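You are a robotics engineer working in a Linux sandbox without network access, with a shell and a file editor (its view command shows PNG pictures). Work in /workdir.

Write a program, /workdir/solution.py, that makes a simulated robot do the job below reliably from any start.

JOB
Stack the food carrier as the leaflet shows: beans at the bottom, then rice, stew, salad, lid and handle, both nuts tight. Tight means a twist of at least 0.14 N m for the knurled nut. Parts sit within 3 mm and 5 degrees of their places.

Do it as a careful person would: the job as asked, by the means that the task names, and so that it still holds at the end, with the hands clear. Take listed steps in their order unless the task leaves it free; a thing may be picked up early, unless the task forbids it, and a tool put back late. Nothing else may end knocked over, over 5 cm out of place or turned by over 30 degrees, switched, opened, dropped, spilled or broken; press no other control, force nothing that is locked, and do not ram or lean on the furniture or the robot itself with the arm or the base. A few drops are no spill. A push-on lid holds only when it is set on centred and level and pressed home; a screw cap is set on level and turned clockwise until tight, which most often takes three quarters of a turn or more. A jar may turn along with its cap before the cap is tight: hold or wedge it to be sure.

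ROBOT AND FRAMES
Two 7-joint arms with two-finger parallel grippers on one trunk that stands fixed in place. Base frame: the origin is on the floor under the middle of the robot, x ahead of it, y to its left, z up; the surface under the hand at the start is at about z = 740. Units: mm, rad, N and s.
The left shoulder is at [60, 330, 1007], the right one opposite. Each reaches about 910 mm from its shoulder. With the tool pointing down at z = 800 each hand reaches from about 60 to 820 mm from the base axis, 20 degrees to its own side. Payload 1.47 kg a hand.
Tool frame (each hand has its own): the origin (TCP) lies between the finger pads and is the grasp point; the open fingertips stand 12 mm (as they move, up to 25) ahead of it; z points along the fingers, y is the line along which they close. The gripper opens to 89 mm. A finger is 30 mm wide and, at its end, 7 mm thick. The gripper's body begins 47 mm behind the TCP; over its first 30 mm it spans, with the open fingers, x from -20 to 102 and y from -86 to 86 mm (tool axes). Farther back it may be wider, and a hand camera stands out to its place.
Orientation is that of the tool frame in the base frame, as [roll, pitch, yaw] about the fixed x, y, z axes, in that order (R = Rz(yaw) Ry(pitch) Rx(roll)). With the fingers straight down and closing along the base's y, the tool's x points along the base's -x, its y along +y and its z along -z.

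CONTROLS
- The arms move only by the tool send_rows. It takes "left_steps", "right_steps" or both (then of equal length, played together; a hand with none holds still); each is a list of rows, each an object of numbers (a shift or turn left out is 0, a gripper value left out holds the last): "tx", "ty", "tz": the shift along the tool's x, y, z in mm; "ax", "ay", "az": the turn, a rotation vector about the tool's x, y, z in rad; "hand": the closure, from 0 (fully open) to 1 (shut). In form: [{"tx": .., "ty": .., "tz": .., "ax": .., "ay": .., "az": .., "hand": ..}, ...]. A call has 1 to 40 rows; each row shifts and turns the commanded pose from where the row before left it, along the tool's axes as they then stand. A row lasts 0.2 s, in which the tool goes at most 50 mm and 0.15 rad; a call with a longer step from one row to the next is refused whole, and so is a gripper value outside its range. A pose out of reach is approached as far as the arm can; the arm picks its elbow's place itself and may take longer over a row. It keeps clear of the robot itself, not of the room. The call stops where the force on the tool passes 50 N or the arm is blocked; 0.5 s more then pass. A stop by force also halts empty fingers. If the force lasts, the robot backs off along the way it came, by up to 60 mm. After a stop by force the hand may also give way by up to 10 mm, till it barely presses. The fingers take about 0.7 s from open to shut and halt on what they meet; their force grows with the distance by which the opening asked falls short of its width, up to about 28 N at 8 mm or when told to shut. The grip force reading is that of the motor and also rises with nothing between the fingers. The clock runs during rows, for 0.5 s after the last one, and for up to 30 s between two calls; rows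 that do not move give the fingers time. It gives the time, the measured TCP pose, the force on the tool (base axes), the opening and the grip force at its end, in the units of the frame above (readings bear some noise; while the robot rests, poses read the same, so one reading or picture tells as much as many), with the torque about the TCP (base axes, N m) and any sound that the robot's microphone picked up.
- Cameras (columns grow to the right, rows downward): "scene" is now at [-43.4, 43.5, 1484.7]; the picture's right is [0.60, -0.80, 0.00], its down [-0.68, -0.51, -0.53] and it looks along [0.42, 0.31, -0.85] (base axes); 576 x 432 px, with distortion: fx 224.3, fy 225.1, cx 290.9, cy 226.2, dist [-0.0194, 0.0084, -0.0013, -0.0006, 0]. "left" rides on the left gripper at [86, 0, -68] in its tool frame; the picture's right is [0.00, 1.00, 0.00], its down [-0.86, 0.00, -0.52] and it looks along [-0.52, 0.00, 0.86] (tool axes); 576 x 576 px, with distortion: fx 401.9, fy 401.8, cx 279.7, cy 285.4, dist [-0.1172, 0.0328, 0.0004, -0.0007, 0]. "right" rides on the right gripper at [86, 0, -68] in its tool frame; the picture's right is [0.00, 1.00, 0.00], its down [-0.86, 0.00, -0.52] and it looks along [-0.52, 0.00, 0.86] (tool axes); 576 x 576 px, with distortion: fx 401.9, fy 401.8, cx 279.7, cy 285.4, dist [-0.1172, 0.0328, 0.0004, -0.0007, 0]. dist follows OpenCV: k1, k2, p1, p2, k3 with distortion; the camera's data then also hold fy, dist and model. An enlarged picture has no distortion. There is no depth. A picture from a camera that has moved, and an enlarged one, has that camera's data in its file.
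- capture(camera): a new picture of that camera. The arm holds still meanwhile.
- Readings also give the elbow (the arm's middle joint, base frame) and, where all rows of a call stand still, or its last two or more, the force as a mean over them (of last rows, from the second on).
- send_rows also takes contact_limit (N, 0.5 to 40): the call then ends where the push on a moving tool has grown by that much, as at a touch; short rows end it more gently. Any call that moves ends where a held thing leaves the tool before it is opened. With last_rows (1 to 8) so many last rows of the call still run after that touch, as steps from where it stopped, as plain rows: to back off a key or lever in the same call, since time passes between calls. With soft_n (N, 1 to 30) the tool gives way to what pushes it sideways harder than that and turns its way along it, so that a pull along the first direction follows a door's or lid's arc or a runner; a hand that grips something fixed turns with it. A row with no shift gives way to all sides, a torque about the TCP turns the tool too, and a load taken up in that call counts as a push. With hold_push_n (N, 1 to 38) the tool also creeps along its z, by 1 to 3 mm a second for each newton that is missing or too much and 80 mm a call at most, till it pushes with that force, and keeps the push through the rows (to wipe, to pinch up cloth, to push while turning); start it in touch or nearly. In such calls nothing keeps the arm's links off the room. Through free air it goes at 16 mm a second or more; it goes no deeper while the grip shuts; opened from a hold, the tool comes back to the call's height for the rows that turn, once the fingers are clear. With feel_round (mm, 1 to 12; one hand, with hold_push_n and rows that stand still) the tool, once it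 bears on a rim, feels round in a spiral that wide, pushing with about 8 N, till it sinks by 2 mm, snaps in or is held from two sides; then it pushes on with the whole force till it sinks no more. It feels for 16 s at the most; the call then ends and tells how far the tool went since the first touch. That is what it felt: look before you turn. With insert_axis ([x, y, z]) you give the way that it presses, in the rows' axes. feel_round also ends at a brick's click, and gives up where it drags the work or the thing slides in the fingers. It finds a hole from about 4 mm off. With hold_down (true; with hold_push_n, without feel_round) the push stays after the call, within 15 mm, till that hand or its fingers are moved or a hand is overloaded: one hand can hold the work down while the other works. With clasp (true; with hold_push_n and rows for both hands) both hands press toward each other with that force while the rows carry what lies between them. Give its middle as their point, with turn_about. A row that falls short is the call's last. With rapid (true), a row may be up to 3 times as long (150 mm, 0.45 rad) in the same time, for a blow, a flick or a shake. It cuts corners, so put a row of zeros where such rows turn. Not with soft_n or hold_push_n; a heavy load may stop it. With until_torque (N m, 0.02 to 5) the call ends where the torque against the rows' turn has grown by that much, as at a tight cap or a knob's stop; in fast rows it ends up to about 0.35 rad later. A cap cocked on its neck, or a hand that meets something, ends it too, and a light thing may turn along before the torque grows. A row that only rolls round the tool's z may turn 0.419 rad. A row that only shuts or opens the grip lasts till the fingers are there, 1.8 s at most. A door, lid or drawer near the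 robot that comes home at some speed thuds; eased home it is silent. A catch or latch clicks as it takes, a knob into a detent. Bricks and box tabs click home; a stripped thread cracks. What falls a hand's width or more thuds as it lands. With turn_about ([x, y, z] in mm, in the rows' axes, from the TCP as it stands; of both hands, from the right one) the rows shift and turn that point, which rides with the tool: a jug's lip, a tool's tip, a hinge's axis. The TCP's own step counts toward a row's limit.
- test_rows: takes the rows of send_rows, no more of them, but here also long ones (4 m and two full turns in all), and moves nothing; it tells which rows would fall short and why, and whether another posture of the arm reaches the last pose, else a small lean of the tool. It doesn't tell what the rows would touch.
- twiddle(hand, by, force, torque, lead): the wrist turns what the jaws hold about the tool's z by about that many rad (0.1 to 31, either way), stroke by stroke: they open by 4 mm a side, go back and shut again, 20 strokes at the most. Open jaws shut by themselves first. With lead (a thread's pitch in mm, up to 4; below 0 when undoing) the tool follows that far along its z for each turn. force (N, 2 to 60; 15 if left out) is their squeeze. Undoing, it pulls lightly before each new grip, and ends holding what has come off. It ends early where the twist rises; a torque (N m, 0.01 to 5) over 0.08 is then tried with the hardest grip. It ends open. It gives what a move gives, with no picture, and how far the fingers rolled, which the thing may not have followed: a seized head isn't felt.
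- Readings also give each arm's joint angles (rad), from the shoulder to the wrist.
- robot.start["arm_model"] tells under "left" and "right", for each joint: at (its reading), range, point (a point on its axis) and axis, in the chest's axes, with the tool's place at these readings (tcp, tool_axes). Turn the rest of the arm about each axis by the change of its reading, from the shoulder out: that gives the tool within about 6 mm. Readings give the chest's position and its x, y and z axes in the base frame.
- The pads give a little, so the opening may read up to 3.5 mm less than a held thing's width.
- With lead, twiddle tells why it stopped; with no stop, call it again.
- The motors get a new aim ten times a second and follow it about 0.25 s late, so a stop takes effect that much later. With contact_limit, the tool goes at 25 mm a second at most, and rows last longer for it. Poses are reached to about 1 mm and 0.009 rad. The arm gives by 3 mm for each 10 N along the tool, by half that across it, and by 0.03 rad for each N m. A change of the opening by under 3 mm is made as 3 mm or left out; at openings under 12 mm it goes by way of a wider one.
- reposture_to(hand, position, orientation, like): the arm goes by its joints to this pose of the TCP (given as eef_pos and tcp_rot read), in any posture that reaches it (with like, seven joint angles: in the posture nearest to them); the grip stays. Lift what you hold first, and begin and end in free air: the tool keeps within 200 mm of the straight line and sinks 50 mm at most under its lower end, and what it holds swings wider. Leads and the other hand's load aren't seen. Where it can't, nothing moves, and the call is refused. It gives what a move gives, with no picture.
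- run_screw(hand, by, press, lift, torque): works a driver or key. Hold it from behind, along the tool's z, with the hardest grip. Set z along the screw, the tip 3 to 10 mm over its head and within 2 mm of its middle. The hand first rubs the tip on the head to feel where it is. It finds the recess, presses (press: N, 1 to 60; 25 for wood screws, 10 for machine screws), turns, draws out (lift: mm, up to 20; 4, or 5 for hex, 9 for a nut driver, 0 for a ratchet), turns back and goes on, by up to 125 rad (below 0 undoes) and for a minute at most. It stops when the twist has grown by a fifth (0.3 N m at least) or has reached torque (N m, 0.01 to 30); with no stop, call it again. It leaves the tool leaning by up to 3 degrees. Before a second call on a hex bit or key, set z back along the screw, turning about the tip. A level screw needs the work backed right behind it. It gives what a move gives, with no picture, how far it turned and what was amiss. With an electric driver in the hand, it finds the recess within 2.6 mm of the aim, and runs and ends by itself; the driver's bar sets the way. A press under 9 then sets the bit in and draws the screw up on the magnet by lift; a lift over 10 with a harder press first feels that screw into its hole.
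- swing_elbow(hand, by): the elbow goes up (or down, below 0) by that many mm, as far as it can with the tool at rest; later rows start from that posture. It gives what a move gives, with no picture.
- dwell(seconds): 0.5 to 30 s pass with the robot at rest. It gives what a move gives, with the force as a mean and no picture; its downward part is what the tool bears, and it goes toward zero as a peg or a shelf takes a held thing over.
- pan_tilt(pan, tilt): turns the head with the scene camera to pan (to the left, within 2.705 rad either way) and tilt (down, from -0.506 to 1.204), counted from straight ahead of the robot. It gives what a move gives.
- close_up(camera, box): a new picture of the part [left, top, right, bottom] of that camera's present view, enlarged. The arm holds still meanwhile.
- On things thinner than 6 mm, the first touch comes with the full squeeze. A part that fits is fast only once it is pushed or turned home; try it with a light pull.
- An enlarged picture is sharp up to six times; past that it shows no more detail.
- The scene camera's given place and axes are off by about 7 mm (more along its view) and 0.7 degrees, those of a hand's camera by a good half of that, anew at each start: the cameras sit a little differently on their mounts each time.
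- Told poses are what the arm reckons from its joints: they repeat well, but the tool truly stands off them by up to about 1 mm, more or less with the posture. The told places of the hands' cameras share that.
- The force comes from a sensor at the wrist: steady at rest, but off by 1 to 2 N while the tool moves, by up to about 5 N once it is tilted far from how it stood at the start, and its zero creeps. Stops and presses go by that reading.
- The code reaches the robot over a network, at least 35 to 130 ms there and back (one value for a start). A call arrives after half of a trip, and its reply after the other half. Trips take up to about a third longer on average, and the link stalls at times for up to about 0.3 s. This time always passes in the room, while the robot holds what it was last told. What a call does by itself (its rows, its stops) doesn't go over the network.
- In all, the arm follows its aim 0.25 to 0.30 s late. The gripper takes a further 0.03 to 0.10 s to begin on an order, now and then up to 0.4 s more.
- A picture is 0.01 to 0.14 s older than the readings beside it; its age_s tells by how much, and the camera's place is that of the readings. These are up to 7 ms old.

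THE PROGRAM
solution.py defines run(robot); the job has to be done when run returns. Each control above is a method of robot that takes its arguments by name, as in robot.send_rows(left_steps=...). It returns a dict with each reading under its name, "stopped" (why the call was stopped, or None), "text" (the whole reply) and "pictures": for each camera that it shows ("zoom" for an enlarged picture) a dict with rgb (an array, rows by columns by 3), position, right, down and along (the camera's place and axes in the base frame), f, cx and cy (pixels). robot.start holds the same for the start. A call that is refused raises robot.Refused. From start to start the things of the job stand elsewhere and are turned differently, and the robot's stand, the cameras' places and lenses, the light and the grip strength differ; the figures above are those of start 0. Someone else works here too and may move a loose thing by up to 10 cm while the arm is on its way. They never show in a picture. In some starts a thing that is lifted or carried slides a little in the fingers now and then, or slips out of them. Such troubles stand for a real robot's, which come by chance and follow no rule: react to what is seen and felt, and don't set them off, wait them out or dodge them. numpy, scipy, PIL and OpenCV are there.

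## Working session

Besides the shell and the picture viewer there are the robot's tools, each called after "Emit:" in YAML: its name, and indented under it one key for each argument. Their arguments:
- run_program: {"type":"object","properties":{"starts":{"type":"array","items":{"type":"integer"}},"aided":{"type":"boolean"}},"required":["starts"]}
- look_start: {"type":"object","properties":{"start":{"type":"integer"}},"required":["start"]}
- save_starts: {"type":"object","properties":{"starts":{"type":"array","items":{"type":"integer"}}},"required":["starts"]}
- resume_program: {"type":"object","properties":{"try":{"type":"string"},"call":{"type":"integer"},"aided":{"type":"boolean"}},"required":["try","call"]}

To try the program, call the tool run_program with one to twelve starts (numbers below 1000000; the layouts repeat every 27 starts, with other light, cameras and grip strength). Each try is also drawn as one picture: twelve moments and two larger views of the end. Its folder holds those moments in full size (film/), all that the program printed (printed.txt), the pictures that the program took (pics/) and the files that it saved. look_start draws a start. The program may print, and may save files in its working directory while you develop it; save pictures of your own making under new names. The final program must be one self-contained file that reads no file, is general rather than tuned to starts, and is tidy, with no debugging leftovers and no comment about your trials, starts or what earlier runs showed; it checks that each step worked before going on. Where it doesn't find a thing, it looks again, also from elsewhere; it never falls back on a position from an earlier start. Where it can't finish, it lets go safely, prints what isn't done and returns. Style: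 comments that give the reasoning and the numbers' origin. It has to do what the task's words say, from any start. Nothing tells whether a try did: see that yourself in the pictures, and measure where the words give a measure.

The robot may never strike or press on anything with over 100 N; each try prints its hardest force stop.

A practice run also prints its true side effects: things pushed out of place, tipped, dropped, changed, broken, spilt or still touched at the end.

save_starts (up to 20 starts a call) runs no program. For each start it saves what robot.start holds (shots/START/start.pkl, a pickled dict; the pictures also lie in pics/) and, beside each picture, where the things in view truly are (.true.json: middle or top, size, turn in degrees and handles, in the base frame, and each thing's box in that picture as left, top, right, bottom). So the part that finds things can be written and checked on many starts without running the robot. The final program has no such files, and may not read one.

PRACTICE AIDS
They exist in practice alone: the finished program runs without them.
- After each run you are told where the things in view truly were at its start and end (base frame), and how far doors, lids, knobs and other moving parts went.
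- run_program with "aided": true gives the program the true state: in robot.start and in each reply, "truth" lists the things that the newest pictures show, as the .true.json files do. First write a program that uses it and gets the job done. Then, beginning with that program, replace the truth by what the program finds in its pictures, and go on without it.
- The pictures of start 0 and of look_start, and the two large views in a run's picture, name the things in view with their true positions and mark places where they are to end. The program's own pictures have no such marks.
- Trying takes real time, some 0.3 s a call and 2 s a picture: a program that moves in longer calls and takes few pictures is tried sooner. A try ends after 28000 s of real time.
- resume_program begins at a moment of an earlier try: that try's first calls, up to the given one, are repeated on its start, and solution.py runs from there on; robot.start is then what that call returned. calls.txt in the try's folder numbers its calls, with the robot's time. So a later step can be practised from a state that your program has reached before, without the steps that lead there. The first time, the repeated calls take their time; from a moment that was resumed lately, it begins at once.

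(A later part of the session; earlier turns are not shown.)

```bash
cd /workdir && cat src/p2*
```

```text
# ---------------------------------------------------------------- pictures
class Mount:
    """Where a hand's camera sits on its tool.

    The told place is off by some mm and tenths of a degree, anew each time;
    `error` is that offset in the camera's axes, found by calibrate().
    """

    def __init__(self):
        self.told, self.error, self.known = [], np.zeros(6), False

    def note(self, tool, camera):
        self.told.append(tool.inverse() @ camera)

    def on_tool(self):
        """The told mount; a mean, as the TCP's readings bear some noise."""
        turns = Rotation.from_matrix([m.R for m in self.told]).mean()
        return Pose(np.median([m.p for m in self.told], axis=0), turns.as_matrix())


class View:
    """One picture of a hand's camera with all that is known about it."""

    def __init__(self, picture, mount, tool, opening):
        self.develop(picture)
        self.mount = mount
        mount.note(tool, self.told)
        # The camera's place is steadier than the TCP's reading.
        self.tool = self.told @ mount.on_tool().inverse()
        self.free[-26:] = 0                       # the gripper's body shows there
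        self.hide(self.tool, finger_shapes(opening, 0.3 if mount.known else 6.0))

    def develop(self, picture):
        self.rgb = picture["rgb"].astype(np.float32)
        self.lens = [picture["f"], picture.get("fy", picture["f"]), picture["cx"], picture["cy"]]
        self.distortion = picture.get("dist", np.zeros(5))
        # In an enlarged picture an edge is some pixels wide; all pixel
        # measures grow with it.  500 px is a little over the plain focal length.
        self.grain = max(1.0, np.sqrt(picture["f"] / 500))
        self.smooth = cv2.GaussianBlur(self.rgb, (0, 0), 0.7 * self.grain)
        axes = np.array([picture["right"], picture["down"], picture["along"]]).T
        self.told = Pose(picture["position"], Rotation.from_matrix(axes).as_matrix())
        self.free, self.covers = np.ones(self.rgb.shape[:2], np.uint8), []

    @property
    def camera(self):
        error = self.mount.error
        return self.told @ Pose(error[:3], turn(error[3:]))

    def project(self, points):
        seen = self.camera.local(points)
        depth = np.maximum(seen[..., 2], 1.0)
        # Far outside the picture the lens's formula folds back; stay short of it.
        x, y = (np.clip(seen[..., i] / depth, -1.5, 1.5) for i in (0, 1))
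        k1, k2, p1, p2 = self.distortion[:4]
        r2 = x * x + y * y
        gain = 1 + k1 * r2 + k2 * r2 * r2
        fx, fy, cx, cy = self.lens
        return np.stack([fx * (x * gain + 2 * p1 * x * y + p2 * (r2 + 2 * x * x)) + cx,
                         fy * (y * gain + p1 * (r2 + 2 * y * y) + 2 * p2 * x * y) + cy], -1)

    def hide(self, pose, shapes):
        """Leave out the pixels that these convex shapes cover, and a seam round them."""
        self.covers.append((pose, shapes))
        for points in shapes:
            hull = cv2.convexHull(self.project(pose.place(points)).round().astype(np.int32))
            cv2.fillConvexPoly(self.free, hull, 0)
            cv2.polylines(self.free, [hull], True, 0, 3)

    def shows(self, pixels):
        u, v = (np.round(pixels[..., i]).astype(int) for i in (0, 1))
        rows, columns = self.free.shape
        inside = (u >= 3) & (v >= 3) & (u < columns - 3) & (v < rows - 3)
        return inside & (self.free[np.clip(v, 0, rows - 1), np.clip(u, 0, columns - 1)] > 0)

    def sample(self, pixels):
        pixels = pixels.astype(np.float32)
        return cv2.remap(self.smooth, pixels[..., 0], pixels[..., 1], cv2.INTER_LINEAR,
                         borderMode=cv2.BORDER_REPLICATE)

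    def colours(self, points):
        """The colours at those of the points that the picture shows."""
        pixels = self.project(points)
        pixels = pixels[self.shows(pixels)]
        return self.sample(pixels[None])[0] if len(pixels) else np.zeros((0, 3))

    def ray(self, pixel):
        fx, fy, cx, cy = self.lens
        flat = cv2.undistortPoints(np.array([[pixel]], float), np.array(
            [[fx, 0, cx], [0, fy, cy], [0, 0, 1]]), np.array(self.distortion, float))
        return self.camera.R @ np.append(flat.ravel(), 1.0)

    def on_level(self, pixel, z):
        ray, eye = self.ray(pixel), self.camera.p
        return eye + ray * (z - eye[2]) / min(ray[2], -1e-3)


class CloseUp(View):
    """An enlarged part of a view."""

    def __init__(self, picture, whole):
        self.develop(picture)
        self.mount = whole.mount
        for cover in whole.covers:
            self.hide(*cover)


# ---------------------------------------------------------------- edge fitting
FAINTEST_EDGE = 3.0     # grey levels per pixel; the pictures' grain stays below


class Edges:
    """What a picture shows across an outline, within `reach` pixels of it."""

    def __init__(self, view, outline, pose, spread=None, reach=3.0):
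        edges = outline(pose.local(view.camera.p))
        self.view, self.total = view, len(edges)
        edges = edges[view.shows(view.project(pose.place(edges[:, 0])))]
        self.points = pose.place(edges[:, 0])
        self.count = len(edges)
        if not self.count:
            return
        pixels = view.project(self.points)
        along = view.project(self.points + 0.2 * edges[:, 1] @ pose.R.T) - pixels
        along *= view.grain / np.maximum(length(along), 1e-9)[:, None]
        across = along[:, ::-1] * [1, -1]
        # By how many grains each point moves across its edge per mm of shift ...
        self.by_shift = np.stack([((view.project(self.points + 0.2 * axis) - pixels) * across).sum(1)
                                  for axis in np.eye(3)], 1) / (0.2 * view.grain ** 2)
        # ... and so per step of the whole pose.
        self.by_step = self.about(pose.p)
        if spread is not None:
            reach += min(40.0, np.percentile(length(self.by_step @ spread.T), 90) * 2.2)
        reach = np.ceil(reach)
        self.offsets = np.arange(-reach, reach + 0.1, 0.5)
        ladder = np.arange(-reach - 1, reach + 1.1, 0.5)
        across_line = pixels[:, None] + ladder[:, None] * across[:, None]
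        profile = sum(view.sample(across_line + k * along[:, None]) for k in (-1.3, 0, 1.3)) / 3
        slope = length(profile[:, 2:] - profile[:, :-2])
        before, here, after = slope[:, :-2], slope[:, 1:-1], slope[:, 2:]
        peak = (here >= before) & (here > after) & (here > FAINTEST_EDGE)
        # Strong edges count little more than clear ones: a glint is no better.
        self.strength = peak * here / (here + 2 * FAINTEST_EDGE)
        self.exact = self.offsets + 0.25 * (before - after) / np.minimum(
            before - 2 * here + after, -1e-6)

    def about(self, centre):
        return np.hstack([self.by_shift, np.cross(self.points - centre, self.by_shift)])

    def support(self, steps, blur):
        """How well each of these steps would lay the outline on edges."""
        tent = np.clip(1 - abs(self.offsets[:, None] - self.offsets) / (2 * blur), 0, 1)
        near = (self.strength[:, None, :] * tent).max(2)
        near -= near.mean(1, keepdims=True)       # clutter fits everywhere: no merit
        index = np.round((steps @ self.by_step.T - self.offsets[0]) * 2).astype(int)
        return near[np.arange(self.count), np.clip(index, 0, len(self.offsets) - 1)].sum(1)

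    def nearest(self, width):
        """Each point's distance to its likeliest edge, and the weight of that."""
        merit = self.strength * np.exp(-0.5 * (self.offsets / width) ** 2)
        rows, best = np.arange(self.count), merit.argmax(1)
        found = merit[rows, best] > 0.01
        miss = np.where(found, self.exact[rows, best], 0.0)
        return miss, found * self.strength[rows, best] / (1 + (2 * miss / width) ** 2)


class Fit:
    """A fitted pose; `quality` is the share of its visible outline that lies on
    edges, `seen` the share of the outline that is visible."""

    def __init__(self, pose, quality, seen):
        self.pose, self.quality, self.seen = pose, quality, seen

    def good(self, quality=0.55, seen=0.45):
        return self.quality >= quality and self.seen >= seen


# A spread is the doubt about a pose: each of its rows is a step (see
# Pose.nudged) by which the pose may be off, one standard deviation long.
def flat_spread(shift, yaw=0.0, rise=0.0, tilt=0.0):
    """The doubt about a thing that stands about level."""
    return np.diag([shift, shift, rise, tilt, tilt, yaw])


def hinged_spread(pose, hinge, shifts, turns):
    """The doubt about a thing that can slide along a hinge's axes and turn about them."""
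    slides, axes = hinge.R.T * np.c_[shifts], hinge.R.T * np.c_[turns]
    return np.block([[slides, 0 * axes], [np.cross(axes, pose.p - hinge.p), axes]])


def fit(views, outline, guess, spread):
    """The pose near `guess` at which the outline lies on the pictures' edges.

    A shrinking random search finds the right edges among their neighbours,
    then least squares settle on them.  Both count in standard deviations.
    """
    def gather(pose, **how):
        every = [Edges(view, outline, pose, **how) for view in views]
        return [e for e in every if e.count], sum(e.total for e in every)

    dice = np.random.default_rng(0)
    pose, gone = guess, np.zeros(6)
    for share in (1.0, 0.35):
        edges, _ = gather(pose, spread=share * spread)
        if not edges:
            return Fit(guess, 0.0, 0.0)
        pull = 0.005 * sum(e.count for e in edges)
        scale = share * max(np.median(length(e.by_step @ spread.T)) for e in edges)
        best = np.zeros((1, 6))
        for narrow in (1.0, 0.4, 0.15):
            steps = dice.normal(size=(1200, 6)) * share * narrow * spread.any(1)
            steps = np.vstack([best, steps + best[np.arange(1200) % len(best)]])
            blur = float(np.clip(0.25 * narrow * scale, 0.75, 3.0))
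            merit = sum(e.support(steps @ spread, blur) for e in edges)
            best = steps[np.argsort(pull * length(steps + gone) ** 2 - merit)[:8]]
        pose, gone = pose.nudged(best[0] @ spread), gone + best[0]
    for width in (2.0, 1.4, 1.0, 1.0):
        edges, total = gather(pose, reach=2 * width + 1)
        if not edges:
            return Fit(guess, 0.0, 0.0)
        miss, weight = np.hstack([e.nearest(width) for e in edges])
        # Neighbouring points err alike, so each counts as 1.5 px, not as its 0.3.
        slopes = np.vstack([e.by_step for e in edges]) @ spread.T / 1.5
        step = np.linalg.solve(slopes.T * weight @ slopes + np.eye(6),
                               slopes.T @ (weight * miss / 1.5) - gone)
        pose, gone = pose.nudged(step @ spread), gone + step
    return Fit(pose, float(np.mean((weight > 0) & (abs(miss) < 1.0))), len(miss) / total)


def best_fit(views, outline, starts, enough=0.8):
    """The best fit from several (guess, spread), tried in turn till one is good enough."""
    best = None
    for guess, spread in starts:
        result = fit(views, outline, guess, spread)
        if best is None or result.quality > best.quality + 0.02:
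            best = result
        if best.quality >= enough:
            break
    return best


def calibrate(mount, views, poses, doubt):
    """Find the camera's mount error together with the parts' places.

    The parts stood still in all the views.  Views with the wrist rolled
    differently pin the offset across the tool; the parts' known sizes and the
    table's height pin the rest.  `doubt` is the share of the error still left.
    """
    names = sorted(poses)
    size, sightings = 6 + 3 * len(names), []
    for view in views:
        for index, name in enumerate(names):
            outline, pose = OUTLINES[kind(name)], poses[name]
            edges = Edges(view, outline, pose)
            if edges.count < 0.5 * edges.total:
                continue
            # Each picture picks its own edges first, lest all settle on wrong ones.
            seen = fit([view], outline, pose, doubt * flat_spread(5.0, 0.02, 4.0, 0.007))
            if not seen.good(0.65):
                continue
            edges = Edges(view, outline, seen.pose)
            miss, weight = edges.nearest(1.0)
            miss -= edges.by_step @ [*(pose.p - seen.pose.p), *turn_vector(pose.R @ seen.pose.R.T)]
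            camera, slopes = view.camera, np.zeros((edges.count, size))
            moved = -edges.about(camera.p)
            slopes[:, :3], slopes[:, 3:6] = moved[:, :3] @ camera.R, moved[:, 3:] @ camera.R
            slopes[:, 6 + 3 * index:9 + 3 * index] = edges.by_step[:, [0, 1, 5]]
            sightings.append((slopes, miss, weight))
    # The task gives the mount as good to about 4 mm and 0.4 degrees.
    pull = (1.5 / np.array([4.0] * 3 + [0.007] * 3 + [30.0, 30.0, 0.3] * len(names))) ** 2
    step = np.zeros(size)
    for tolerance in (10.0, 2.0, 1.0, 0.7):      # px; sightings that disagree fade out
        normal, right = np.diag(pull), -pull * np.append(mount.error, np.zeros(size - 6))
        for slopes, miss, weight in sightings:
            discord = np.average((miss - slopes @ step) ** 2, weights=weight)
            trusted = slopes.T * weight / (1 + discord / tolerance ** 2) ** 2
            normal, right = normal + trusted @ slopes, right + trusted @ miss
        step = np.linalg.solve(normal, right)
    mount.error = mount.error + step[:6]
    for name, (x, y, yaw) in zip(names, step[6:].reshape(-1, 3)):
        poses[name] = poses[name].nudged(np.array([x, y, 0, 0, 0, yaw]))


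# ---------------------------------------------------------------- finding parts
def tint(rgb):
    """Red and blue against green, as logarithms: shade doesn't change them."""
    logs = np.log(np.asarray(rgb, np.float32) + 6)
    return logs[..., [0, 2]] - logs[..., 1:2]


def is_red(rgb):
    return tint(rgb)[..., 0] > 0.5


def is_leafy(rgb):
    return (tint(rgb)[..., 1] < -0.5) & (tint(rgb)[..., 0] < -0.1)


def disc_points(pose, z, inner, outer):
    """Points all over a level ring on a part."""
    return pose.place(np.vstack([arc([0, 0, z], r, 40)[:, 0] for r in np.linspace(inner, outer, 5)]))


def shows_nut(view, pose):
    face = view.colours(disc_points(pose, NUT_TOP, 6, 10))
    return len(face) > 100 and is_red(face).mean() > 0.75


class Plan:
    """A picture redrawn from straight above, as if all lay `rise` above `base`."""

    STEP = 2.0      # mm per cell

    def __init__(self, view, base, rise):
        self.base, z = base, base + rise
        eye, ahead = view.camera.p, view.camera.R[:, 2]
        height = eye[2] - z
        centre = eye + ahead * height * 0.8
        half = min(450.0, 1.1 * height + 60)
        axis = np.arange(-half, half, self.STEP)
        x, y = np.meshgrid(centre[0] + axis, centre[1] + axis, indexing="ij")
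        self.points = np.stack([x, y, np.full_like(x, z)], -1)
        pixels = view.project(self.points)
        self.valid = cv2.erode(view.shows(pixels).astype(np.uint8), np.ones((3, 3))) > 0
        # Blur the picture by as much as it shrinks, lest thin rims fall between cells.
        shrink = view.lens[0] * self.STEP / height
        blurred = cv2.GaussianBlur(view.rgb, (0, 0), max(0.6, 0.4 * shrink))
        self.rgb = cv2.remap(blurred, *np.moveaxis(pixels.astype(np.float32), -1, 0), cv2.INTER_LINEAR)
        gx, gy = (cv2.Sobel(self.rgb, -1, i, 1 - i, scale=0.125) for i in (0, 1))
        # Edge directions as doubled angles, so that dark to light and light to
        # dark count alike; their length is near 1 for any clear edge.
        xx, yy, xy = (gx * gx).sum(2), (gy * gy).sum(2), (gx * gy).sum(2)
        gain = (self.valid / (xx + yy + 30)).astype(np.float32)
        self.grain = [cv2.GaussianBlur(c * gain, (0, 0), 0.6) for c in (xx - yy, 2 * xy)]

    def match(self, edges, yaw):
        """How well the flat outline, so turned, fits at each cell: up to 1."""
        points, tangents = (edges[:, i] @ turn_z(yaw).T for i in (0, 1))
        cells = np.round(points[:, :2] / self.STEP).astype(int)
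        half = abs(cells).max()
        doubled = 2 * np.arctan2(tangents[:, 1], tangents[:, 0]) + np.pi
        total = 0
        for grain, weight in zip(self.grain, (np.cos(doubled), np.sin(doubled))):
            kernel = np.zeros((2 * half + 1,) * 2, np.float32)
            np.add.at(kernel, tuple((cells + half).T), weight / len(cells))
            total = total + cv2.filter2D(grain, -1, kernel, borderType=cv2.BORDER_CONSTANT)
        return total

    def best_places(self, edges, yaws, least, count):
        """The best few places and turns for an outline, 40 mm apart or more."""
        matches = np.array([self.match(edges, yaw) for yaw in yaws])
        best, places = matches.max(0), []
        while len(places) < count and best.max() > least:
            cell = np.unravel_index(best.argmax(), best.shape)
            yaw = yaws[matches[(slice(None), *cell)].argmax()]
            places.append(standing(self.points[cell], yaw, self.base))
            best[apart(self.points, self.points[cell]) < 40] = 0
        return places


class Finder:
    """Finds the parts that stand on the table, anywhere in a picture."""

    def __init__(self, views, shoulder):
        # The table fills most of the band that the arm works in.
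        band = np.array([shoulder * [1, 1, 0] + r * heading(a) + TABLE * UP
                         for r in range(450, 700, 10) for a in np.arange(-0.5, 0.9, 0.02)])
        colours = np.vstack([view.colours(band) for view in views])
        self.brightness = np.median(colours.mean(1))
        tints = tint(colours)
        self.table = np.median(tints, axis=0)
        for _ in range(3):
            self.table = np.median(tints[length(tints - self.table) < 0.15], axis=0)

    def is_table(self, rgb):
        # Bare steel lies about 0.35 from the table's tint: draw the line halfway.
        return length(tint(rgb) - self.table) < 0.17

    def surroundings(self, view, pose, radius):
        """The share of table round a place, and the table's brightness there."""
        ring = view.colours(disc_points(pose, 0, radius, radius + 25))
        table = self.is_table(ring)
        if not table.any():
            return 0.0, 1.0
        return table.mean(), np.percentile(ring[table].mean(1), 70)

    def contents(self, view, pose):
        """Which pan this is, by its food."""
        food = view.colours(disc_points(pose, 0.5 * (FOOD_TOP + PAN_HEIGHT), 8, 36))
        around, brightness = self.surroundings(view, pose, 70)
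        if len(food) < 60 or around < 0.25:
            return None
        grey = food.mean(1)
        if is_red(food).mean() > 0.5:
            return "stew"
        if is_leafy(food).mean() > 0.5:
            return "salad"
        if np.median(grey) < 0.55 * brightness:
            return "beans"
        # Grains make rice speckled; the dish and the lid are smooth.
        speckle = np.median(abs(np.diff(grey))) / np.median(grey)
        return "rice" if speckle > 0.025 and self.is_table(food).mean() < 0.3 else None

    def is_what_it_seems(self, view, name, pose):
        """Whether the colours inside a fitted outline are that part's."""
        if name in PANS:
            return self.contents(view, pose) == name
        around, brightness = self.surroundings(view, standing(pose.p, z=pose.p[2]),
                                               18 if name == "nut" else 66)
        if name == "nut":
            return around > 0.4 and shows_nut(view, pose)
        if name == "handle":
            dark = view.colours(pose.place(line([-30, 0, BAR_Z], [30, 0, BAR_Z], 30)[:, 0]))
            if has_fallen(pose):      # its strap is then seen edge on
                return len(dark) > 20 and around > 0.25 and self.is_table(dark).mean() < 0.5 \
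                    and np.median(dark) < 0.7 * brightness
            light = view.colours(pose.place(np.vstack(
                [line([s * 45, 0, STRAP_TOP], [s * 64, 0, STRAP_TOP], 15)[:, 0] for s in (1, -1)])))
        else:
            dark = view.colours(disc_points(pose, KNOB_TOP if name == "lid" else DISH_FLOOR, 3, 14))
            light = view.colours(disc_points(pose, LID_EDGE, 38, 48))
        if min(len(dark), len(light)) < 10 or around < 0.25 or self.is_table(light).mean() > 0.5:
            return False
        black_middle = np.median(dark) < 0.7 * np.median(light)
        if name == "frame":
            return not black_middle and np.median(light) > 0.55 * brightness
        return black_middle and not is_red(light).any()

    def turned(self, view, outline, pose):
        """A round part's pose, turned to where its ears show best."""
        def merit(yaw):
            edges = Edges(view, outline, standing(pose.p, yaw, pose.p[2]))
            return edges.nearest(2.0)[1].sum() if edges.count else 0.0
        return standing(pose.p, max(np.arange(0, np.pi, 0.05), key=merit), pose.p[2])

    def guesses(self, view, wanted, base):
        """Rough places of things that might be the wanted parts."""
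        # Until the mount is known the height is doubtful too.
        rise = 0.5 if view.mount.known else 4.0
        centred = flat_spread(3.0, rise=rise)
        if wanted & set(PANS):
            ring = arc([0, 0, 0], RIM_OUT - 1, 120)
            for pose in Plan(view, base, PAN_HEIGHT).best_places(ring, [0.0], 0.2, 7):
                name = self.contents(view, pose)
                if name in wanted:
                    pose = fit([view], lambda eye: rim(PAN_HEIGHT, eye), pose, centred).pose
                    yield name, self.turned(view, pan_outline, pose)
        if wanted & {"frame", "lid", "handle"}:
            plan = Plan(view, base, LID_EDGE)
            for pose in plan.best_places(arc([0, 0, 0], RIM_OUT + 0.7, 120), [0.0], 0.2, 7):
                if "lid" in wanted and self.is_what_it_seems(view, "lid", pose):
                    yield "lid", pose
                elif "frame" in wanted and self.is_what_it_seems(view, "frame", pose):
                    pose = fit([view], lambda eye: rim(DISH_RIM, eye), pose, centred).pose
                    yield "frame", self.turned(view, dish_outline, pose)
            if "handle" in wanted:
                yaws, bar = np.arange(0, np.pi, 0.07), tabs(0, BAR_END, BAR_RADIUS, 2, 0, 10)
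                poses = plan.best_places(STRAP, yaws, 0.25, 5) + [
                    pose @ standing([0, 0], yaw, 0) @ ON_ITS_SIDE
                    for pose in plan.best_places(bar, yaws, 0.3, 5) for yaw in (0, np.pi)]
                for pose in poses:
                    if self.is_what_it_seems(view, "handle", pose):
                        yield "handle", pose
        if "nut" in wanted:
            red = (is_red(view.smooth) & (view.free > 0)).astype(np.uint8)
            _, _, stats, middles = cv2.connectedComponentsWithStats(red)
            for area, middle in zip(stats[1:, cv2.CC_STAT_AREA], middles[1:]):
                place = view.on_level(middle, base + 0.6 * NUT_TOP)
                radius = view.lens[0] * NUT_RADIUS / max(view.camera.local(place)[2], 1.0)
                if 0.55 < area / (np.pi * radius ** 2) < 1.8:
                    yield "nut", standing(place, z=base)

    def find(self, view, wanted, base=TABLE):
        """The wanted kinds of parts that the picture shows, as (kind, Fit)."""
        found = []
        for name, pose in self.guesses(view, set(wanted), base):
            rise = 0.0 if view.mount.known else 4.0
            spread = flat_spread(2.5, 0.0 if name in ("lid", "nut") else 0.04, rise)
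            result = fit([view], OUTLINES[name], pose, spread)
            if result.good(0.65) and self.is_what_it_seems(view, name, result.pose):
                result.pose = result.pose.at_height(pose.p[2] if has_fallen(pose) else base)
                found.append((name, result))
        return found

    def leaflet(self, views, frame):
        """The middle of the leaflet's foot, its x pointing behind it; or None.

        It only has to be kept clear of, so a few mm will do: a random search
        for the pose with paper just inside its edges and table just outside.
        """
        def seam(inset):
            up = LEAFLET_RIDGE / length(LEAFLET_RIDGE)
            side = np.array([0, LEAFLET_SIDE - inset, 0])
            return np.vstack([line(inset * up - side, inset * up + side, 12)[:, 0]] + [
                line(s * side, s * side + 150 * up, 4)[:, 0] for s in (1, -1)])

        insets = np.array([-45, -20, -6, 6, 20, 45])
        points, signs = np.vstack([seam(inset) for inset in insets]), np.repeat(np.sign(insets), 20)
        papers = [view.free * np.where(self.is_table(view.smooth), -1, view.smooth.mean(2)
                                       > 1.3 * self.brightness) for view in views]

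        def merits(poses):
            spots = np.array([standing(pose, pose[2]).place(points) for pose in poses])
            total = np.zeros(spots.shape[:2])
            for view, paper in zip(views, papers):
                pixels = view.project(spots)
                u, v = np.moveaxis(np.clip(pixels, 0, len(paper) - 1).astype(int), -1, 0)
                total += view.shows(pixels) * paper[v, u] * signs
            return np.clip(total, -1, 1).mean(1)

        dice, best = np.random.default_rng(0), np.array([[frame.p[0] + 120, frame.p[1], 0.0]])
        for narrow in (1.0, 0.3, 0.1, 0.03):
            poses = best[np.arange(1500) % len(best)] + narrow * dice.normal(size=(1500, 3)) * [90, 130, 0.3]
            best = poses[np.argsort(-merits(poses))[:10]]
        return standing(best[0], best[0, 2]) if merits(best[:1])[0] > 0.45 else None
```

```bash
cd /workdir && cat src/p3*
```

```text
# ---------------------------------------------------------------- the arm
class Trouble(Exception):
    """A step didn't work out, in a way that is worth another attempt."""


class Arm:
    """One arm, moved by poses of its tool.

    The tool's turn is told by its roll, the angle from the arm's outward
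    direction to the camera's side, and by its lean away from the shoulder.
    """

    # From the arm's model: the TCP lies 247 mm ahead of the wrist and 76 mm
    # beside it, and the arm stretches to 649 mm.  A straight arm settles slowly.
    WRIST_BACK, WRIST_ASIDE, STRETCH = 247.0, 76.0, 641.0
    FOLDED = 380.0        # short of its stretch by more, the arm is in its own way
    # The last joint turns 3.05 rad either way; the elbow's swing uses some of it.
    ROLL = 2.6
    ROW_TURN, ROW_ROLL, ROWS = 0.14, 0.41, 40      # just under the limits of send_rows

    def __init__(self, robot, side):
        self.robot, self.side, self.mount = robot, side, Mount()
        chest = Pose(robot.start["chest position"], np.transpose(robot.start["chest axes"]))
        self.shoulder = chest.place(robot.start["arm_model"][side]["point"][0])
        self.read(robot.start)
        # Rows are steps from the commanded pose, which is never told: `aim` is
        # the estimate of it, and `fixes` counts the readings that it rests on.
        self.aim, self.fixes = self.pose, 1

    def read(self, reply):
        def reading(name):
            return np.array(reply[f"{self.side}_{name}"])
        self.pose = Pose(reading("eef_pos"), Rotation.from_euler("xyz", reading("tcp_rot")).as_matrix())
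        self.force, self.moment = reading("force"), reading("moment")
        self.opening = float(reading("grip_width"))
        self.last_joint = reading("joint angles")[-1] * (1 if self.side == "left" else -1)
        return reply["stopped"]

    # Geometry.
    def azimuth(self, point):
        return bearing(point - self.shoulder)

    def at(self, azimuth, radius, z):
        return self.shoulder * [1, 1, 0] + radius * heading(azimuth) + z * UP

    def posed(self, point, roll=0.0, lean=0.0):
        azimuth = self.azimuth(point)
        return Pose(point, turn(-lean * heading(azimuth + np.pi / 2)) @ turn_z(azimuth + roll) @ DOWN)

    def attitude(self, pose):
        """The tool's roll, and its swing: the turn from straight down, in axes that roll along."""
        axis = np.cross(-UP, pose.R[:, 2])
        swing = axis * pose.tilt / max(length(axis), 1e-9)
        yaw = bearing(turn(-swing) @ pose.R[:, 0])
        return wrap(yaw - self.azimuth(pose.p)), swing @ turn_z(yaw)

    def slack(self, pose):
        """By how much the arm could stretch farther at this pose."""
        wrist = pose.local(self.shoulder) + [0, 0, self.WRIST_BACK]
        return self.STRETCH - np.hypot(wrist[2], length(wrist[:2]) - self.WRIST_ASIDE)

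    def can_take(self, pose):
        return 0 <= self.slack(pose) <= self.FOLDED and abs(self.attitude(pose)[0]) <= self.ROLL

    def drawn_in(self, pose, more=0.0):
        """The pose, brought as much nearer as the arm needs to reach it."""
        inward = -heading(self.azimuth(pose.p))
        while self.slack(pose) < 0 and apart(pose.p, self.shoulder) > 300:
            pose = pose.shifted(2 * inward)
        return pose.shifted(more * inward)

    def between(self, start, end, step):
        """A pose a row, on a straight line.

        The wrist rolls the way that is open to it, and a level load stays level.
        """
        (roll, swing), (end_roll, end_swing) = self.attitude(start), self.attitude(end)
        if length(turn_vector(start.R.T @ self.aim.R)) < 0.1:
            # Half a turn is the same either way round; the joint tells which it is.
            roll = self.last_joint + wrap(roll - self.last_joint)
        yaw = roll + self.azimuth(start.p)
        by = end_roll + self.azimuth(end.p) - yaw
        if abs(wrap(by)) < 0.1 and abs(roll) > self.ROLL:
            by = wrap(by)
        count = int(np.ceil(max(length(end.p - start.p) / step, 1e-3,
                                np.hypot(by, length(end_swing - swing)) / self.ROW_TURN)))
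        return [Pose(start.p + share * (end.p - start.p),
                     turn_z(yaw + share * by) @ turn(swing + share * (end_swing - swing)) @ DOWN)
                for share in np.arange(1, count + 1) / count]

    def through(self, corners, step):
        """A pose a row, from corner to corner."""
        way = []
        for start, end in zip(corners, corners[1:]):
            if length(start.step_to(end)) > 1e-6:
                # A row at rest keeps the lagging arm from cutting the corner.
                way += way[-1:] + self.between(start, end, step)
        return way

    # Motion.
    def rows(self, poses, opening=None):
        rows = []
        for before, after in zip([self.aim] + poses, poses):
            step = before.inverse() @ after
            rows.append(dict(zip(("tx", "ty", "tz", "ax", "ay", "az"),
                                 np.round([*step.p, *turn_vector(step.R)], 6).tolist())))
            if opening is not None:
                rows[-1]["hand"] = 1 - opening / FULL_OPENING
        return rows

    def follow(self, poses, opening=None, **stops):
        """Go through the poses; True if one of the stops asked for ended the way."""
        for first in range(0, len(poses), self.ROWS):
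            some = poses[first:first + self.ROWS]
            rows = {self.side + "_steps": self.rows(some, opening)}
            stopped = self.read(self.robot.send_rows(**rows, **stops))
            if not stopped:
                self.aim = some[-1]
                continue
            if "row's line" in stopped:
                self.aim = self.nearest_on([self.aim] + some)
            else:
                self.aim, self.fixes = self.pose, 1
            if "asked" not in stopped:
                raise Trouble(stopped.split(";")[0])
            return True
        return False

    def nearest_on(self, way):
        """The pose on this way that is nearest to the tool."""
        weights, best = np.repeat([1.0, 100.0], 3) ** 2, []      # a rad counts as 100 mm
        for before, after in zip(way, way[1:]):
            step, gone = before.step_to(after), before.step_to(self.pose)
            share = np.clip(gone * step @ weights / max(step ** 2 @ weights, 1e-9), 0, 1)
            best.append(((gone - share * step) ** 2 @ weights, before.nudged(share * step)))
        return min(best, key=lambda pair: pair[0])[1]

    def go(self, goal, step=35.0, opening=None):
        self.run(self.between(self.aim, goal, step), opening)

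    def run(self, poses, opening=None):
        """Go through free air, and make sure of arriving."""
        goal = poses[-1]
        # The arm lags by 0.3 s: a row at rest lets it arrive before a picture.
        self.follow(poses + [goal], opening)
        for _ in range(3):
            miss = self.pose.step_to(goal)
            if length(miss[:3]) < 4 and length(miss[3:]) < 0.03:
                return
            self.rest(1.0)
            self.aim, self.fixes = self.pose, 1
            self.follow(self.between(self.aim, goal, 20.0) + [goal])
        raise Trouble("the arm doesn't get to its aim")

    def feel(self, goal, step, force):
        """Go gently toward a pose; True if the tool met something."""
        return self.follow(self.between(self.aim, goal, step), contact_limit=force)

    def spin(self, roll, step=ROW_ROLL, **stops):
        """Turn the tool about its own z to this roll."""
        by = self.attitude(self.aim)[0] - roll
        count = int(abs(by) / step) + 1
        poses = [self.aim @ Pose([0, 0, 0], turn_z(by * (row + 1) / count)) for row in range(count)]
        return self.follow(poses + poses[-1:], **stops)

    def grip(self, opening):
        self.follow([self.aim], opening)

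    def rest(self, seconds):
        self.read(self.robot.dwell(seconds=seconds))

    def look(self):
        picture = self.robot.capture(camera=self.side)["pictures"][self.side]
        view = View(picture, self.mount, self.pose, self.opening)
        # The tool stops up to 1 mm off its aim, now here, now there.  Chasing
        # that would double it, so the aim follows the mean of the last few.
        self.pose, self.fixes = view.tool, min(self.fixes + 1, 4)
        self.aim = self.aim.nudged(self.aim.step_to(self.pose) / self.fixes)
        return view

    def close_up(self, view, point):
        """The part of the present view round this point, enlarged four times."""
        half = len(view.rgb) // 8
        u, v = np.clip(view.project(point), half, len(view.rgb) - half).astype(int).tolist()
        reply = self.robot.close_up(camera=self.side, box=[u - half, v - half, u + half, v + half])
        return CloseUp(reply["pictures"]["zoom"], view)
```

```bash
cd /workdir && sed -n 1,380p src/p4.py
```

```text
# ---------------------------------------------------------------- the job
# Where each part's origin ends up, in the frame's frame, in the leaflet's order.
SEATS = {**{name: [0, 0, DISH_FLOOR + level * PAN_PITCH] for level, name in enumerate(PANS)},
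         "lid": [0, 0, 166.0], "handle": [0, 0, 166.0 + KNOB_TOP],
         "nut 1": [ROD_X, 0, 166.0 + KNOB_TOP + STRAP_TOP],
         "nut 2": [-ROD_X, 0, 166.0 + KNOB_TOP + STRAP_TOP]}
ROUND = ("lid", "nut")
# A nut drops this far down before its thread takes; under the thread the rod
# is a little thicker, and a hole that rubs on it catches at that step.
NUT_START, THREAD_END = 200.4, 191.0
STROKE = 2.3                      # the wrist screws from this roll to its opposite
# Twists: one that a free nut doesn't reach, the task's 0.14 N m with twice the
# sensor's noise on top, and one beyond which there is no need to go.
SEATED, TIGHT, AMPLE = 0.12, 0.16, 0.3
PADS = 16.0                       # the fingers press this far ahead of the TCP
# The width that the fingers meet, and how far they open to get round it.
GRIPS = {**{name: (4.5, 27.0) for name in PANS}, "lid": (2 * KNOB_RADIUS, 62.0),
         "handle": (2 * BAR_RADIUS, 36.0), "nut": (2 * NUT_RADIUS, 42.0)}
GRIP_BY_THE_ENDS = (2 * BAR_END, FULL_OPENING)                  # of a fallen handle's bar
# Azimuth from the shoulder and distance of the views over the table; those
# after the first three are for things that these don't show.
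OVERVIEWS = [(0.75, 580), (0.15, 580), (-0.45, 580), (-0.15, 430), (0.45, 430), (1.05, 500),
             (0.5, 700), (-0.2, 700), (-0.8, 600)]


class Job:
    def __init__(self, robot):
        self.arm = Arm(robot, "left")
        self.finder, self.ground = None, None
        self.places = {}        # the loose things and the frame, in the base frame
        self.stack = {}         # the parts on the carrier, in the frame's frame
        self.held, self.in_hand = None, None      # a name, and its pose in the tool frame
        self.width, self.opening = None, None     # of the grip, as in GRIPS
        self.spot = None        # where on the table the load can be stood if need be
        self.last_seen = None   # the place of the part that is being worked on

    # ------------------------------------------------------------ keeping clear
    def obstacles(self, but):
        things = {**self.places, **{name: self.frame @ pose for name, pose in self.stack.items()}}
        return np.vstack([np.zeros((0, 3))] + [pose.place(SKINS[kind(name)])
                                               for name, pose in things.items() if name not in but])

    def clearance(self, tools, opening=None, but=(), loaded=True):
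        """How near hand and load come to the things round them, up to 40 mm."""
        points, least = self.obstacles(but), 40.0
        hand = hand_blocks(self.arm.opening if opening is None else opening)
        for tool in tools:
            near = tool.local(points[length(points - tool.place([0, 0, -100])) < 260])
            if len(near):
                least = min(least, *(block.gap(near) for block in hand))
                if self.held and loaded:
                    near = self.in_hand.local(near)
                    least = min(least, *(block.gap(near) for block in BLOCKS[kind(self.held)]))
        return least

    def cruising_height(self):
        """The TCP's height at which fingers and load pass 14 mm over the carrier."""
        top = SEATS["handle"][2] + BAR_Z + BAR_RADIUS if "handle" in self.stack else ROD_TOP
        hang = self.in_hand.place(SKINS[kind(self.held)])[:, 2].max() if self.held else 0.0
        return TABLE + top + 14 + max(hang, 30.0)

    def travel(self, goal, opening=None, low=False, step=None):
        """Up, across and down, by a detour if the leaflet or the rods are in the way."""
        arm, cruise = self.arm, self.cruising_height()
        step = step or (24.0 if self.held else 42.0)      # food is carried at 120 mm a second
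        enough = min(20.0, self.clearance([goal], opening)) - 1.5
        best = (-1.0, None)
        for height, inward in [(TABLE, 0)] * low + [(cruise + higher, inward)
                                                    for inward in (0, 70, 140) for higher in (0, 70)]:
            top = arm.drawn_in(arm.aim.at_height(max(arm.aim.p[2], height)))
            corners = [top, arm.drawn_in(top, inward),
                       arm.drawn_in(goal.at_height(max(goal.p[2], height)), inward), goal]
            # Straight up is the way the hand came; only the rest needs judging.
            gap = self.clearance([top] + arm.through(corners, step), opening)
            if gap > best[0] + 1:
                best = (gap, corners)
            if gap >= enough:
                break
        if best[0] < min(enough, 4.0):
            raise Trouble("there is no free way")
        arm.run(arm.through([arm.aim] + best[1], step) or [goal], opening)

    # ------------------------------------------------------------ seeing
    @property
    def frame(self):
        return self.places["frame"]

    def look(self):
        """A picture; it also tells how the load now lies in the fingers."""
        view = self.arm.look()
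        if self.held:
            self.see_load(view)
            view.hide(view.tool @ self.in_hand, [block.skin() for block in BLOCKS[kind(self.held)]])
        return view

    def see_load(self, view):
        name, before = kind(self.held), view.tool @ self.in_hand
        if abs(self.arm.opening - self.width) > 3.0:
            raise Trouble(f"the fingers have lost their hold on the {name}")
        # Between the pads a load can slide and pivot, and do little else.
        spread = hinged_spread(before, view.tool.backed(-PADS), [2.5, 0.8, 3], [0.025, 0.04, 0.025])
        if name in PANS:          # a pan slides sideways by turning about its middle
            spread[0] = np.append(0 * UP, before.R[:, 2] * 2.5 / RIM_IN)
        result = fit([view], OUTLINES[name], before, 0.35 * spread)
        if not result.good(0.72, 0.2):
            result = best_fit([view], OUTLINES[name], (
                (before.nudged(np.array([sideways, 0, down, 0, pivot, 0]) @ spread), spread)
                for pivot in (0, 2.5, -2.5) for down in (0, 2, 4, -2) for sideways in (0, 2, -2)))
        if not result.good(0.68, 0.2):
            raise Trouble(f"the {name} doesn't lie in the fingers as it should")
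        self.in_hand = view.tool.inverse() @ result.pose

    def overview(self, azimuth, radius):
        # Leaning by 0.54 rad, the hand's camera looks straight down, from 480 mm.
        self.travel(self.arm.posed(self.arm.at(azimuth, radius, TABLE + 380), lean=0.54), FULL_OPENING)
        return self.look()

    def missing(self):
        return [name for name in ("frame", *SEATS)
                if name not in self.places and name not in self.stack and name != self.held]

    def admit(self, found):
        """Enter new finds on the map, the best first, if their place is free."""
        for what, result in sorted(found, key=lambda find: -find[1].quality * find[1].seen ** 0.3):
            names = [name for name in self.missing() if kind(name) == what]
            # Two parts' middles are at least their half widths apart.
            taken = any(apart(result.pose.p, pose.p)
                        < 0.8 * (BLOCKS[what][0].half[1] + BLOCKS[kind(other)][0].half[1])
                        for other, pose in self.places.items() if other != "leaflet")
            if names and not taken:
                self.places[names[0]] = result.pose

    def survey(self):
        """Find all things, and with their help the camera's true place."""
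        arm = self.arm
        arm.go(arm.drawn_in(arm.aim.at_height(TABLE + 380)))
        views = [self.overview(*where) for where in OVERVIEWS[:3]]
        self.finder = Finder(views, arm.shoulder)
        self.admit([find for view in views for find in self.finder.find(view, OUTLINES)])
        for where in OVERVIEWS[3:]:
            if self.missing():
                views.append(self.overview(*where))
                self.admit(self.finder.find(views[-1], map(kind, self.missing())))
        if "frame" not in self.places:
            raise Trouble("the frame is nowhere to be seen")
        # The table is convex: all between the things that stand on it is table too.
        self.ground = cv2.convexHull(np.float32([pose.p[:2] for pose in self.places.values()]))
        leaflet = self.finder.leaflet(views, self.frame)
        if leaflet:
            self.places["leaflet"] = leaflet
        over = self.frame.p - 30 * heading(arm.azimuth(self.frame.p)) + (ROD_TOP + 64) * UP
        for roll in (-2.0, 0.0, 2.0):
            self.travel(arm.drawn_in(arm.posed(over, roll)))
            views.append(self.look())
        parts = {name: pose for name, pose in self.places.items() if name != "leaflet"}
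        for doubt in (1.0, 0.3):
            calibrate(arm.mount, views, parts, doubt)
        arm.mount.known = True
        self.places.update(parts)

    def refresh(self, view):
        """Check the map against a picture: things may have been moved or dropped."""
        for name, pose in list(self.places.items()):
            if name in SEATS and self.in_plain_sight(view, OUTLINES[kind(name)], pose):
                spread = flat_spread(3.0, 0.03 * (kind(name) not in ROUND))
                result = fit([view], OUTLINES[kind(name)], pose, spread)
                if result.good(0.65):
                    self.places[name] = result.pose
                else:
                    del self.places[name]
        if self.missing():
            self.admit(self.finder.find(view, map(kind, self.missing())))
        if not fit([view], self.carrier_outline, self.frame, flat_spread(2.0, 0.02)).good(0.5, 0.0):
            frame = self.find_carrier(view)
            if frame and apart(frame.p, self.frame.p) > 6:
                self.places["frame"] = frame
                raise Trouble("the carrier has been moved")

    def in_plain_sight(self, view, outline, pose):
        """Mostly in the picture, seen fairly steeply, and not past the carrier or the leaflet."""
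        eye, edges = view.camera.p, Edges(view, outline, pose)
        if edges.count < 0.6 * edges.total or apart(eye, pose.p) > 0.8 * (eye[2] - pose.p[2]):
            return False
        tall = self.obstacles([name for name in SEATS if name not in self.stack])
        return length(tall[::3, None] - np.linspace(pose.p + 50 * UP, eye, 20)).min() > 30

    def lookouts(self, point):
        """Views of the table, the first of them over this point if there is one."""
        if point is not None:
            radius = np.clip(apart(point, self.arm.shoulder) - 90, 380, 700)
            yield self.overview(self.arm.azimuth(point), radius)
        for where in OVERVIEWS:
            yield self.overview(*where)

    def search(self, name):
        """Make sure that a loose part is on the map."""
        if name not in self.places:
            for view in self.lookouts(self.last_seen):
                self.refresh(view)
                if name in self.places:
                    return
            raise Trouble(f"the {kind(name)} is nowhere to be seen")

    # ------------------------------------------------------------ seeing the carrier
    def top(self):
        """The carrier's topmost wide part, and its pose in the frame's frame."""
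        names = [name for name in self.stack if kind(name) != "nut"]
        return (names[-1], self.stack[names[-1]]) if names else ("frame", Pose([0, 0, 0], np.eye(3)))

    def carrier_outline(self, eye):
        name, pose = self.top()
        edges = [posed_outline(OUTLINES[name], pose, eye)]
        if name == "lid":         # it is round: the ears under it show the turn
            edges.append(posed_outline(lambda e: past_rim(PAN_EARS, e, PAN_HEIGHT),
                                       self.stack[PANS[-1]], eye))
        if name == "handle":      # the lid's edge shows beside it
            edges.append(arc(self.stack["lid"].place(LID_EDGE * UP), LID_RADIUS, 80))
        return np.vstack(edges)

    def find_carrier(self, view):
        """The frame's rough pose, wherever the picture shows the carrier; or None."""
        name, top = self.top()
        if "lid" in self.stack:
            plan = Plan(view, TABLE, SEATS["lid"][2] + LID_EDGE)
            places = plan.best_places(arc([0, 0, 0], LID_RADIUS, 120), [0.0], 0.15, 3)
        else:
            places = [standing(result.pose.p) for _, result in self.finder.find(view, [name], TABLE + top.p[2])]
        result = best_fit([view], self.carrier_outline, (
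            (self.finder.turned(view, self.carrier_outline, place), flat_spread(2.5, 0.04)) for place in places))
        if not result or not result.good(0.6):
            return None
        # Both ends look alike; the rods keep their names.
        return standing(result.pose.p, self.frame.yaw + wrap(result.pose.yaw - self.frame.yaw, np.pi))

    def find_tip(self, view, near):
        """The tip of a rod within about 8 mm of this point; or None.

        Steel on steel, it shows well enough in an enlarged picture only.
        """
        shifts = [0 * UP] + [4.5 * heading(angle) for angle in np.arange(6) * np.pi / 3]
        result = best_fit([self.arm.close_up(view, near)], tip_outline,
                          ((Pose(near + shift, np.eye(3)), flat_spread(2.0)) for shift in shifts))
        return result.pose.p if result.good(0.68, 0.7) else None

    def measure_rods(self):
        """Measure the frame by its rods, with an empty hand; tells the view, or None."""
        arm = self.arm
        # From beside the line of the rods, the camera sees both alike and the top part whole.
        over = arm.posed(self.frame.p, wrap(self.frame.yaw + np.pi / 2 - arm.azimuth(self.frame.p), np.pi))
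        self.travel(arm.drawn_in(over.shifted(-25 * over.R[:, 0]).at_height(self.cruising_height() + 20)))
        view = self.look()
        rough = fit([view], self.carrier_outline, self.frame, flat_spread(3.0, 0.04))
        frame = rough.pose if rough.good(0.6) else self.find_carrier(view)
        tips = (frame or self.frame).place([[ROD_X, 0, ROD_TOP], [-ROD_X, 0, ROD_TOP]])
        # A nut hides its rod; the handle under it then has to do.
        tips = [tip if frame and shows_nut(view, Pose(tip - 9 * UP, np.eye(3))) else self.find_tip(view, tip)
                for tip in tips]
        if any(tip is None for tip in tips) or abs(apart(*tips) - 2 * ROD_X) > 2.5:
            return None
        self.places["frame"] = standing(np.mean(tips, axis=0), bearing(tips[0] - tips[1]))
        return view

    def measure_carrier(self):
        """Measure the frame, wherever it has got to; tells the view."""
        view, lookouts = self.measure_rods(), self.lookouts(self.frame.p)
        while not view:
            far = next(lookouts, None)
            if not far:
                raise Trouble("the carrier is nowhere to be seen")
            frame = self.find_carrier(far)
            if frame:
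                self.places["frame"] = frame
                view = self.measure_rods()
        return view

    def inspect(self, name):
        """Measure the carrier and look whether this part sits on it."""
        view = self.measure_carrier()
        seat = self.stack.pop(name, Pose(SEATS[name], np.eye(3)))
        if name in self.places:
            return False
        if kind(name) == "nut":
            if shows_nut(view, self.frame @ seat.at_height(ROD_TOP - 9)):
                self.stack[name] = seat
            return name in self.stack
        part = fit([view], OUTLINES[name], self.frame @ seat, flat_spread(2.5, 0.04 * (name != "lid"), 3.0, 0.03))
        if part.good(0.6):
            # At this height and level, a part is on the rods or in the pan below,
            # which leaves it less play than the task allows.
            pose = self.frame.inverse() @ part.pose
            miss = pose.p - SEATS[name]
            if length(miss[:2]) < 4 and abs(miss[2]) < 2.5 and pose.tilt < 0.06:
                self.stack[name] = pose
            else:
                self.places[name] = part.pose
        return name in self.stack

    def sight_rod(self, seat):
        """Measure a rod again with the wrist as it will be over the seat: that
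        takes out what is left of the camera's and the arm's errors."""
        arm, tool = self.arm, self.frame @ seat @ self.in_hand.inverse()
        # A nut's own rod, else the one on the camera's side.
        side = np.sign(seat.p[0] or tool.R[:, 0] @ self.frame.R[:, 0])
        expected = self.frame.place([side * ROD_X, 0, ROD_TOP])

        def merit(pose):
            sight = (pose @ self.in_hand).local(np.linspace(pose.place(CAMERA), expected, 30))
            free = min(block.gap(sight) for block in BLOCKS[kind(self.held)])
            return min(free, 9.0) + min(arm.slack(pose), 0.0)

        # The tip is to lie nearly under the camera, where its height hardly counts.
        poses = [Pose(expected - tool.R @ [x, y, 0], tool.R).at_height(self.cruising_height())
                 for x, y in ((55, 0), (62, 32), (62, -32), (78, 35), (78, -35))]
        self.travel(arm.drawn_in(max(poses, key=merit)))
        tip = self.find_tip(self.look(), expected)
        if tip is None or apart(tip, expected) > 3.5:
            raise Trouble("the rod isn't where it was")
        self.places["frame"] = self.frame.shifted(tip - expected)

    # ------------------------------------------------------------ picking up
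    def grasps(self, name):
        """The tool poses in which the part can be taken."""
        place = self.places[name]
        if name in PANS:
            # By the wall, 72 degrees from an ear: there the hand passes the rods
            # and its camera sees that ear.  The tips stay 1 mm over the food.
            for ear in (0, np.pi):
                for side in (1, -1):
                    at = ear + side * np.radians(72)
                    point = 56.3 * heading(at) + (FOOD_TOP + 1 + finger_reach(27)) * UP
                    yield place @ Pose(point, turn_z(at - side * np.pi / 2) @ DOWN)
        elif has_fallen(place):
            # By the bar's ends, leaning toward the strap: the hand can then tip the
            # handle up.  If the wrist can't roll so far, it first turns the handle.
            bar = standing(place.place(BAR_Z * UP), bearing(place.R[:, 2]), TABLE + 2)
            tool = bar @ Pose([0, 0, 0], turn([0, 0.4, 0]) @ DOWN) @ Pose([-12, 0, 0], np.eye(3))
            if not self.arm.can_take(tool):
                tool = bar @ Pose([0, 0, 0], turn_z(np.pi) @ DOWN)
            yield tool.backed(finger_reach(2 * BAR_END) + 1)
        elif name == "handle":
            # The bar is round, so the hand may lean over it, away from the carrier.
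            for ear in (0, np.pi):
                for lean in (0.0, 0.2, -0.2, 0.4, -0.4):
                    yield place @ Pose(BAR_Z * UP, turn_z(ear) @ turn([lean, 0, 0]) @ DOWN).backed(7)
        else:
            floor = place.place([0, 0, LID_FACE + 1.2 if name == "lid" else 2.5])
            reach = finger_reach(GRIPS[kind(name)][0])
            for roll in (0.0, 0.8, -0.8, 1.6, -1.6):
                yield self.arm.posed(floor + reach * UP, roll)
            # Leaning outward, the hand reaches farther.  The fingertip, 30 mm
            # wide, then grips with its lower corner.
            for lean in np.arange(0.15, 1.0, 0.07):
                for swerve in (0.0, 0.25, -0.25, 0.5, -0.5):      # to pass the leaflet
                    axes = turn_z(swerve) @ self.arm.posed(floor, lean=lean).R
                    ahead = heading(self.arm.azimuth(floor) + swerve)
                    yield Pose(floor - axes @ [-15, 0, reach] - max(1.0, 15 - 20 * lean) * ahead, axes)

    def settings(self, name, in_hand):
        """The seats (in the frame's frame) that differ in the part's turn only."""
        if kind(name) not in ROUND:
            return [Pose(SEATS[name], turn_z(yaw)) for yaw in (0, np.pi)]
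        point = np.array(SEATS[name], float)
        if name == "lid":
            point[:2] = self.stack[PANS[-1]].p[:2]
        outward = self.arm.azimuth(self.frame.place(point)) - self.frame.yaw
        return [Pose(point, turn_z(outward + roll - in_hand.inverse().yaw)) for roll in (0, 0.8, -0.8)]

    def ease(self, tools, opening, but):
        """How much room and reach these tool poses leave, in mm; below 0 if none."""
        slack = min(self.arm.slack(tool) for tool in tools)
        roll = max(abs(self.arm.attitude(tool)[0]) for tool in tools)
        if slack < 0 or roll > Arm.ROLL:
            return -1.0
        gap = self.clearance(tools, opening, but, loaded=False)
        return min(gap, 25.0) + min(slack, 30.0) / 4 + (Arm.ROLL - roll) if gap > 3 else -1.0

    def best_setting(self, name, in_hand):
        """The seat that is easiest for this grip, and its ease."""
        best = (-1.0, None)
```

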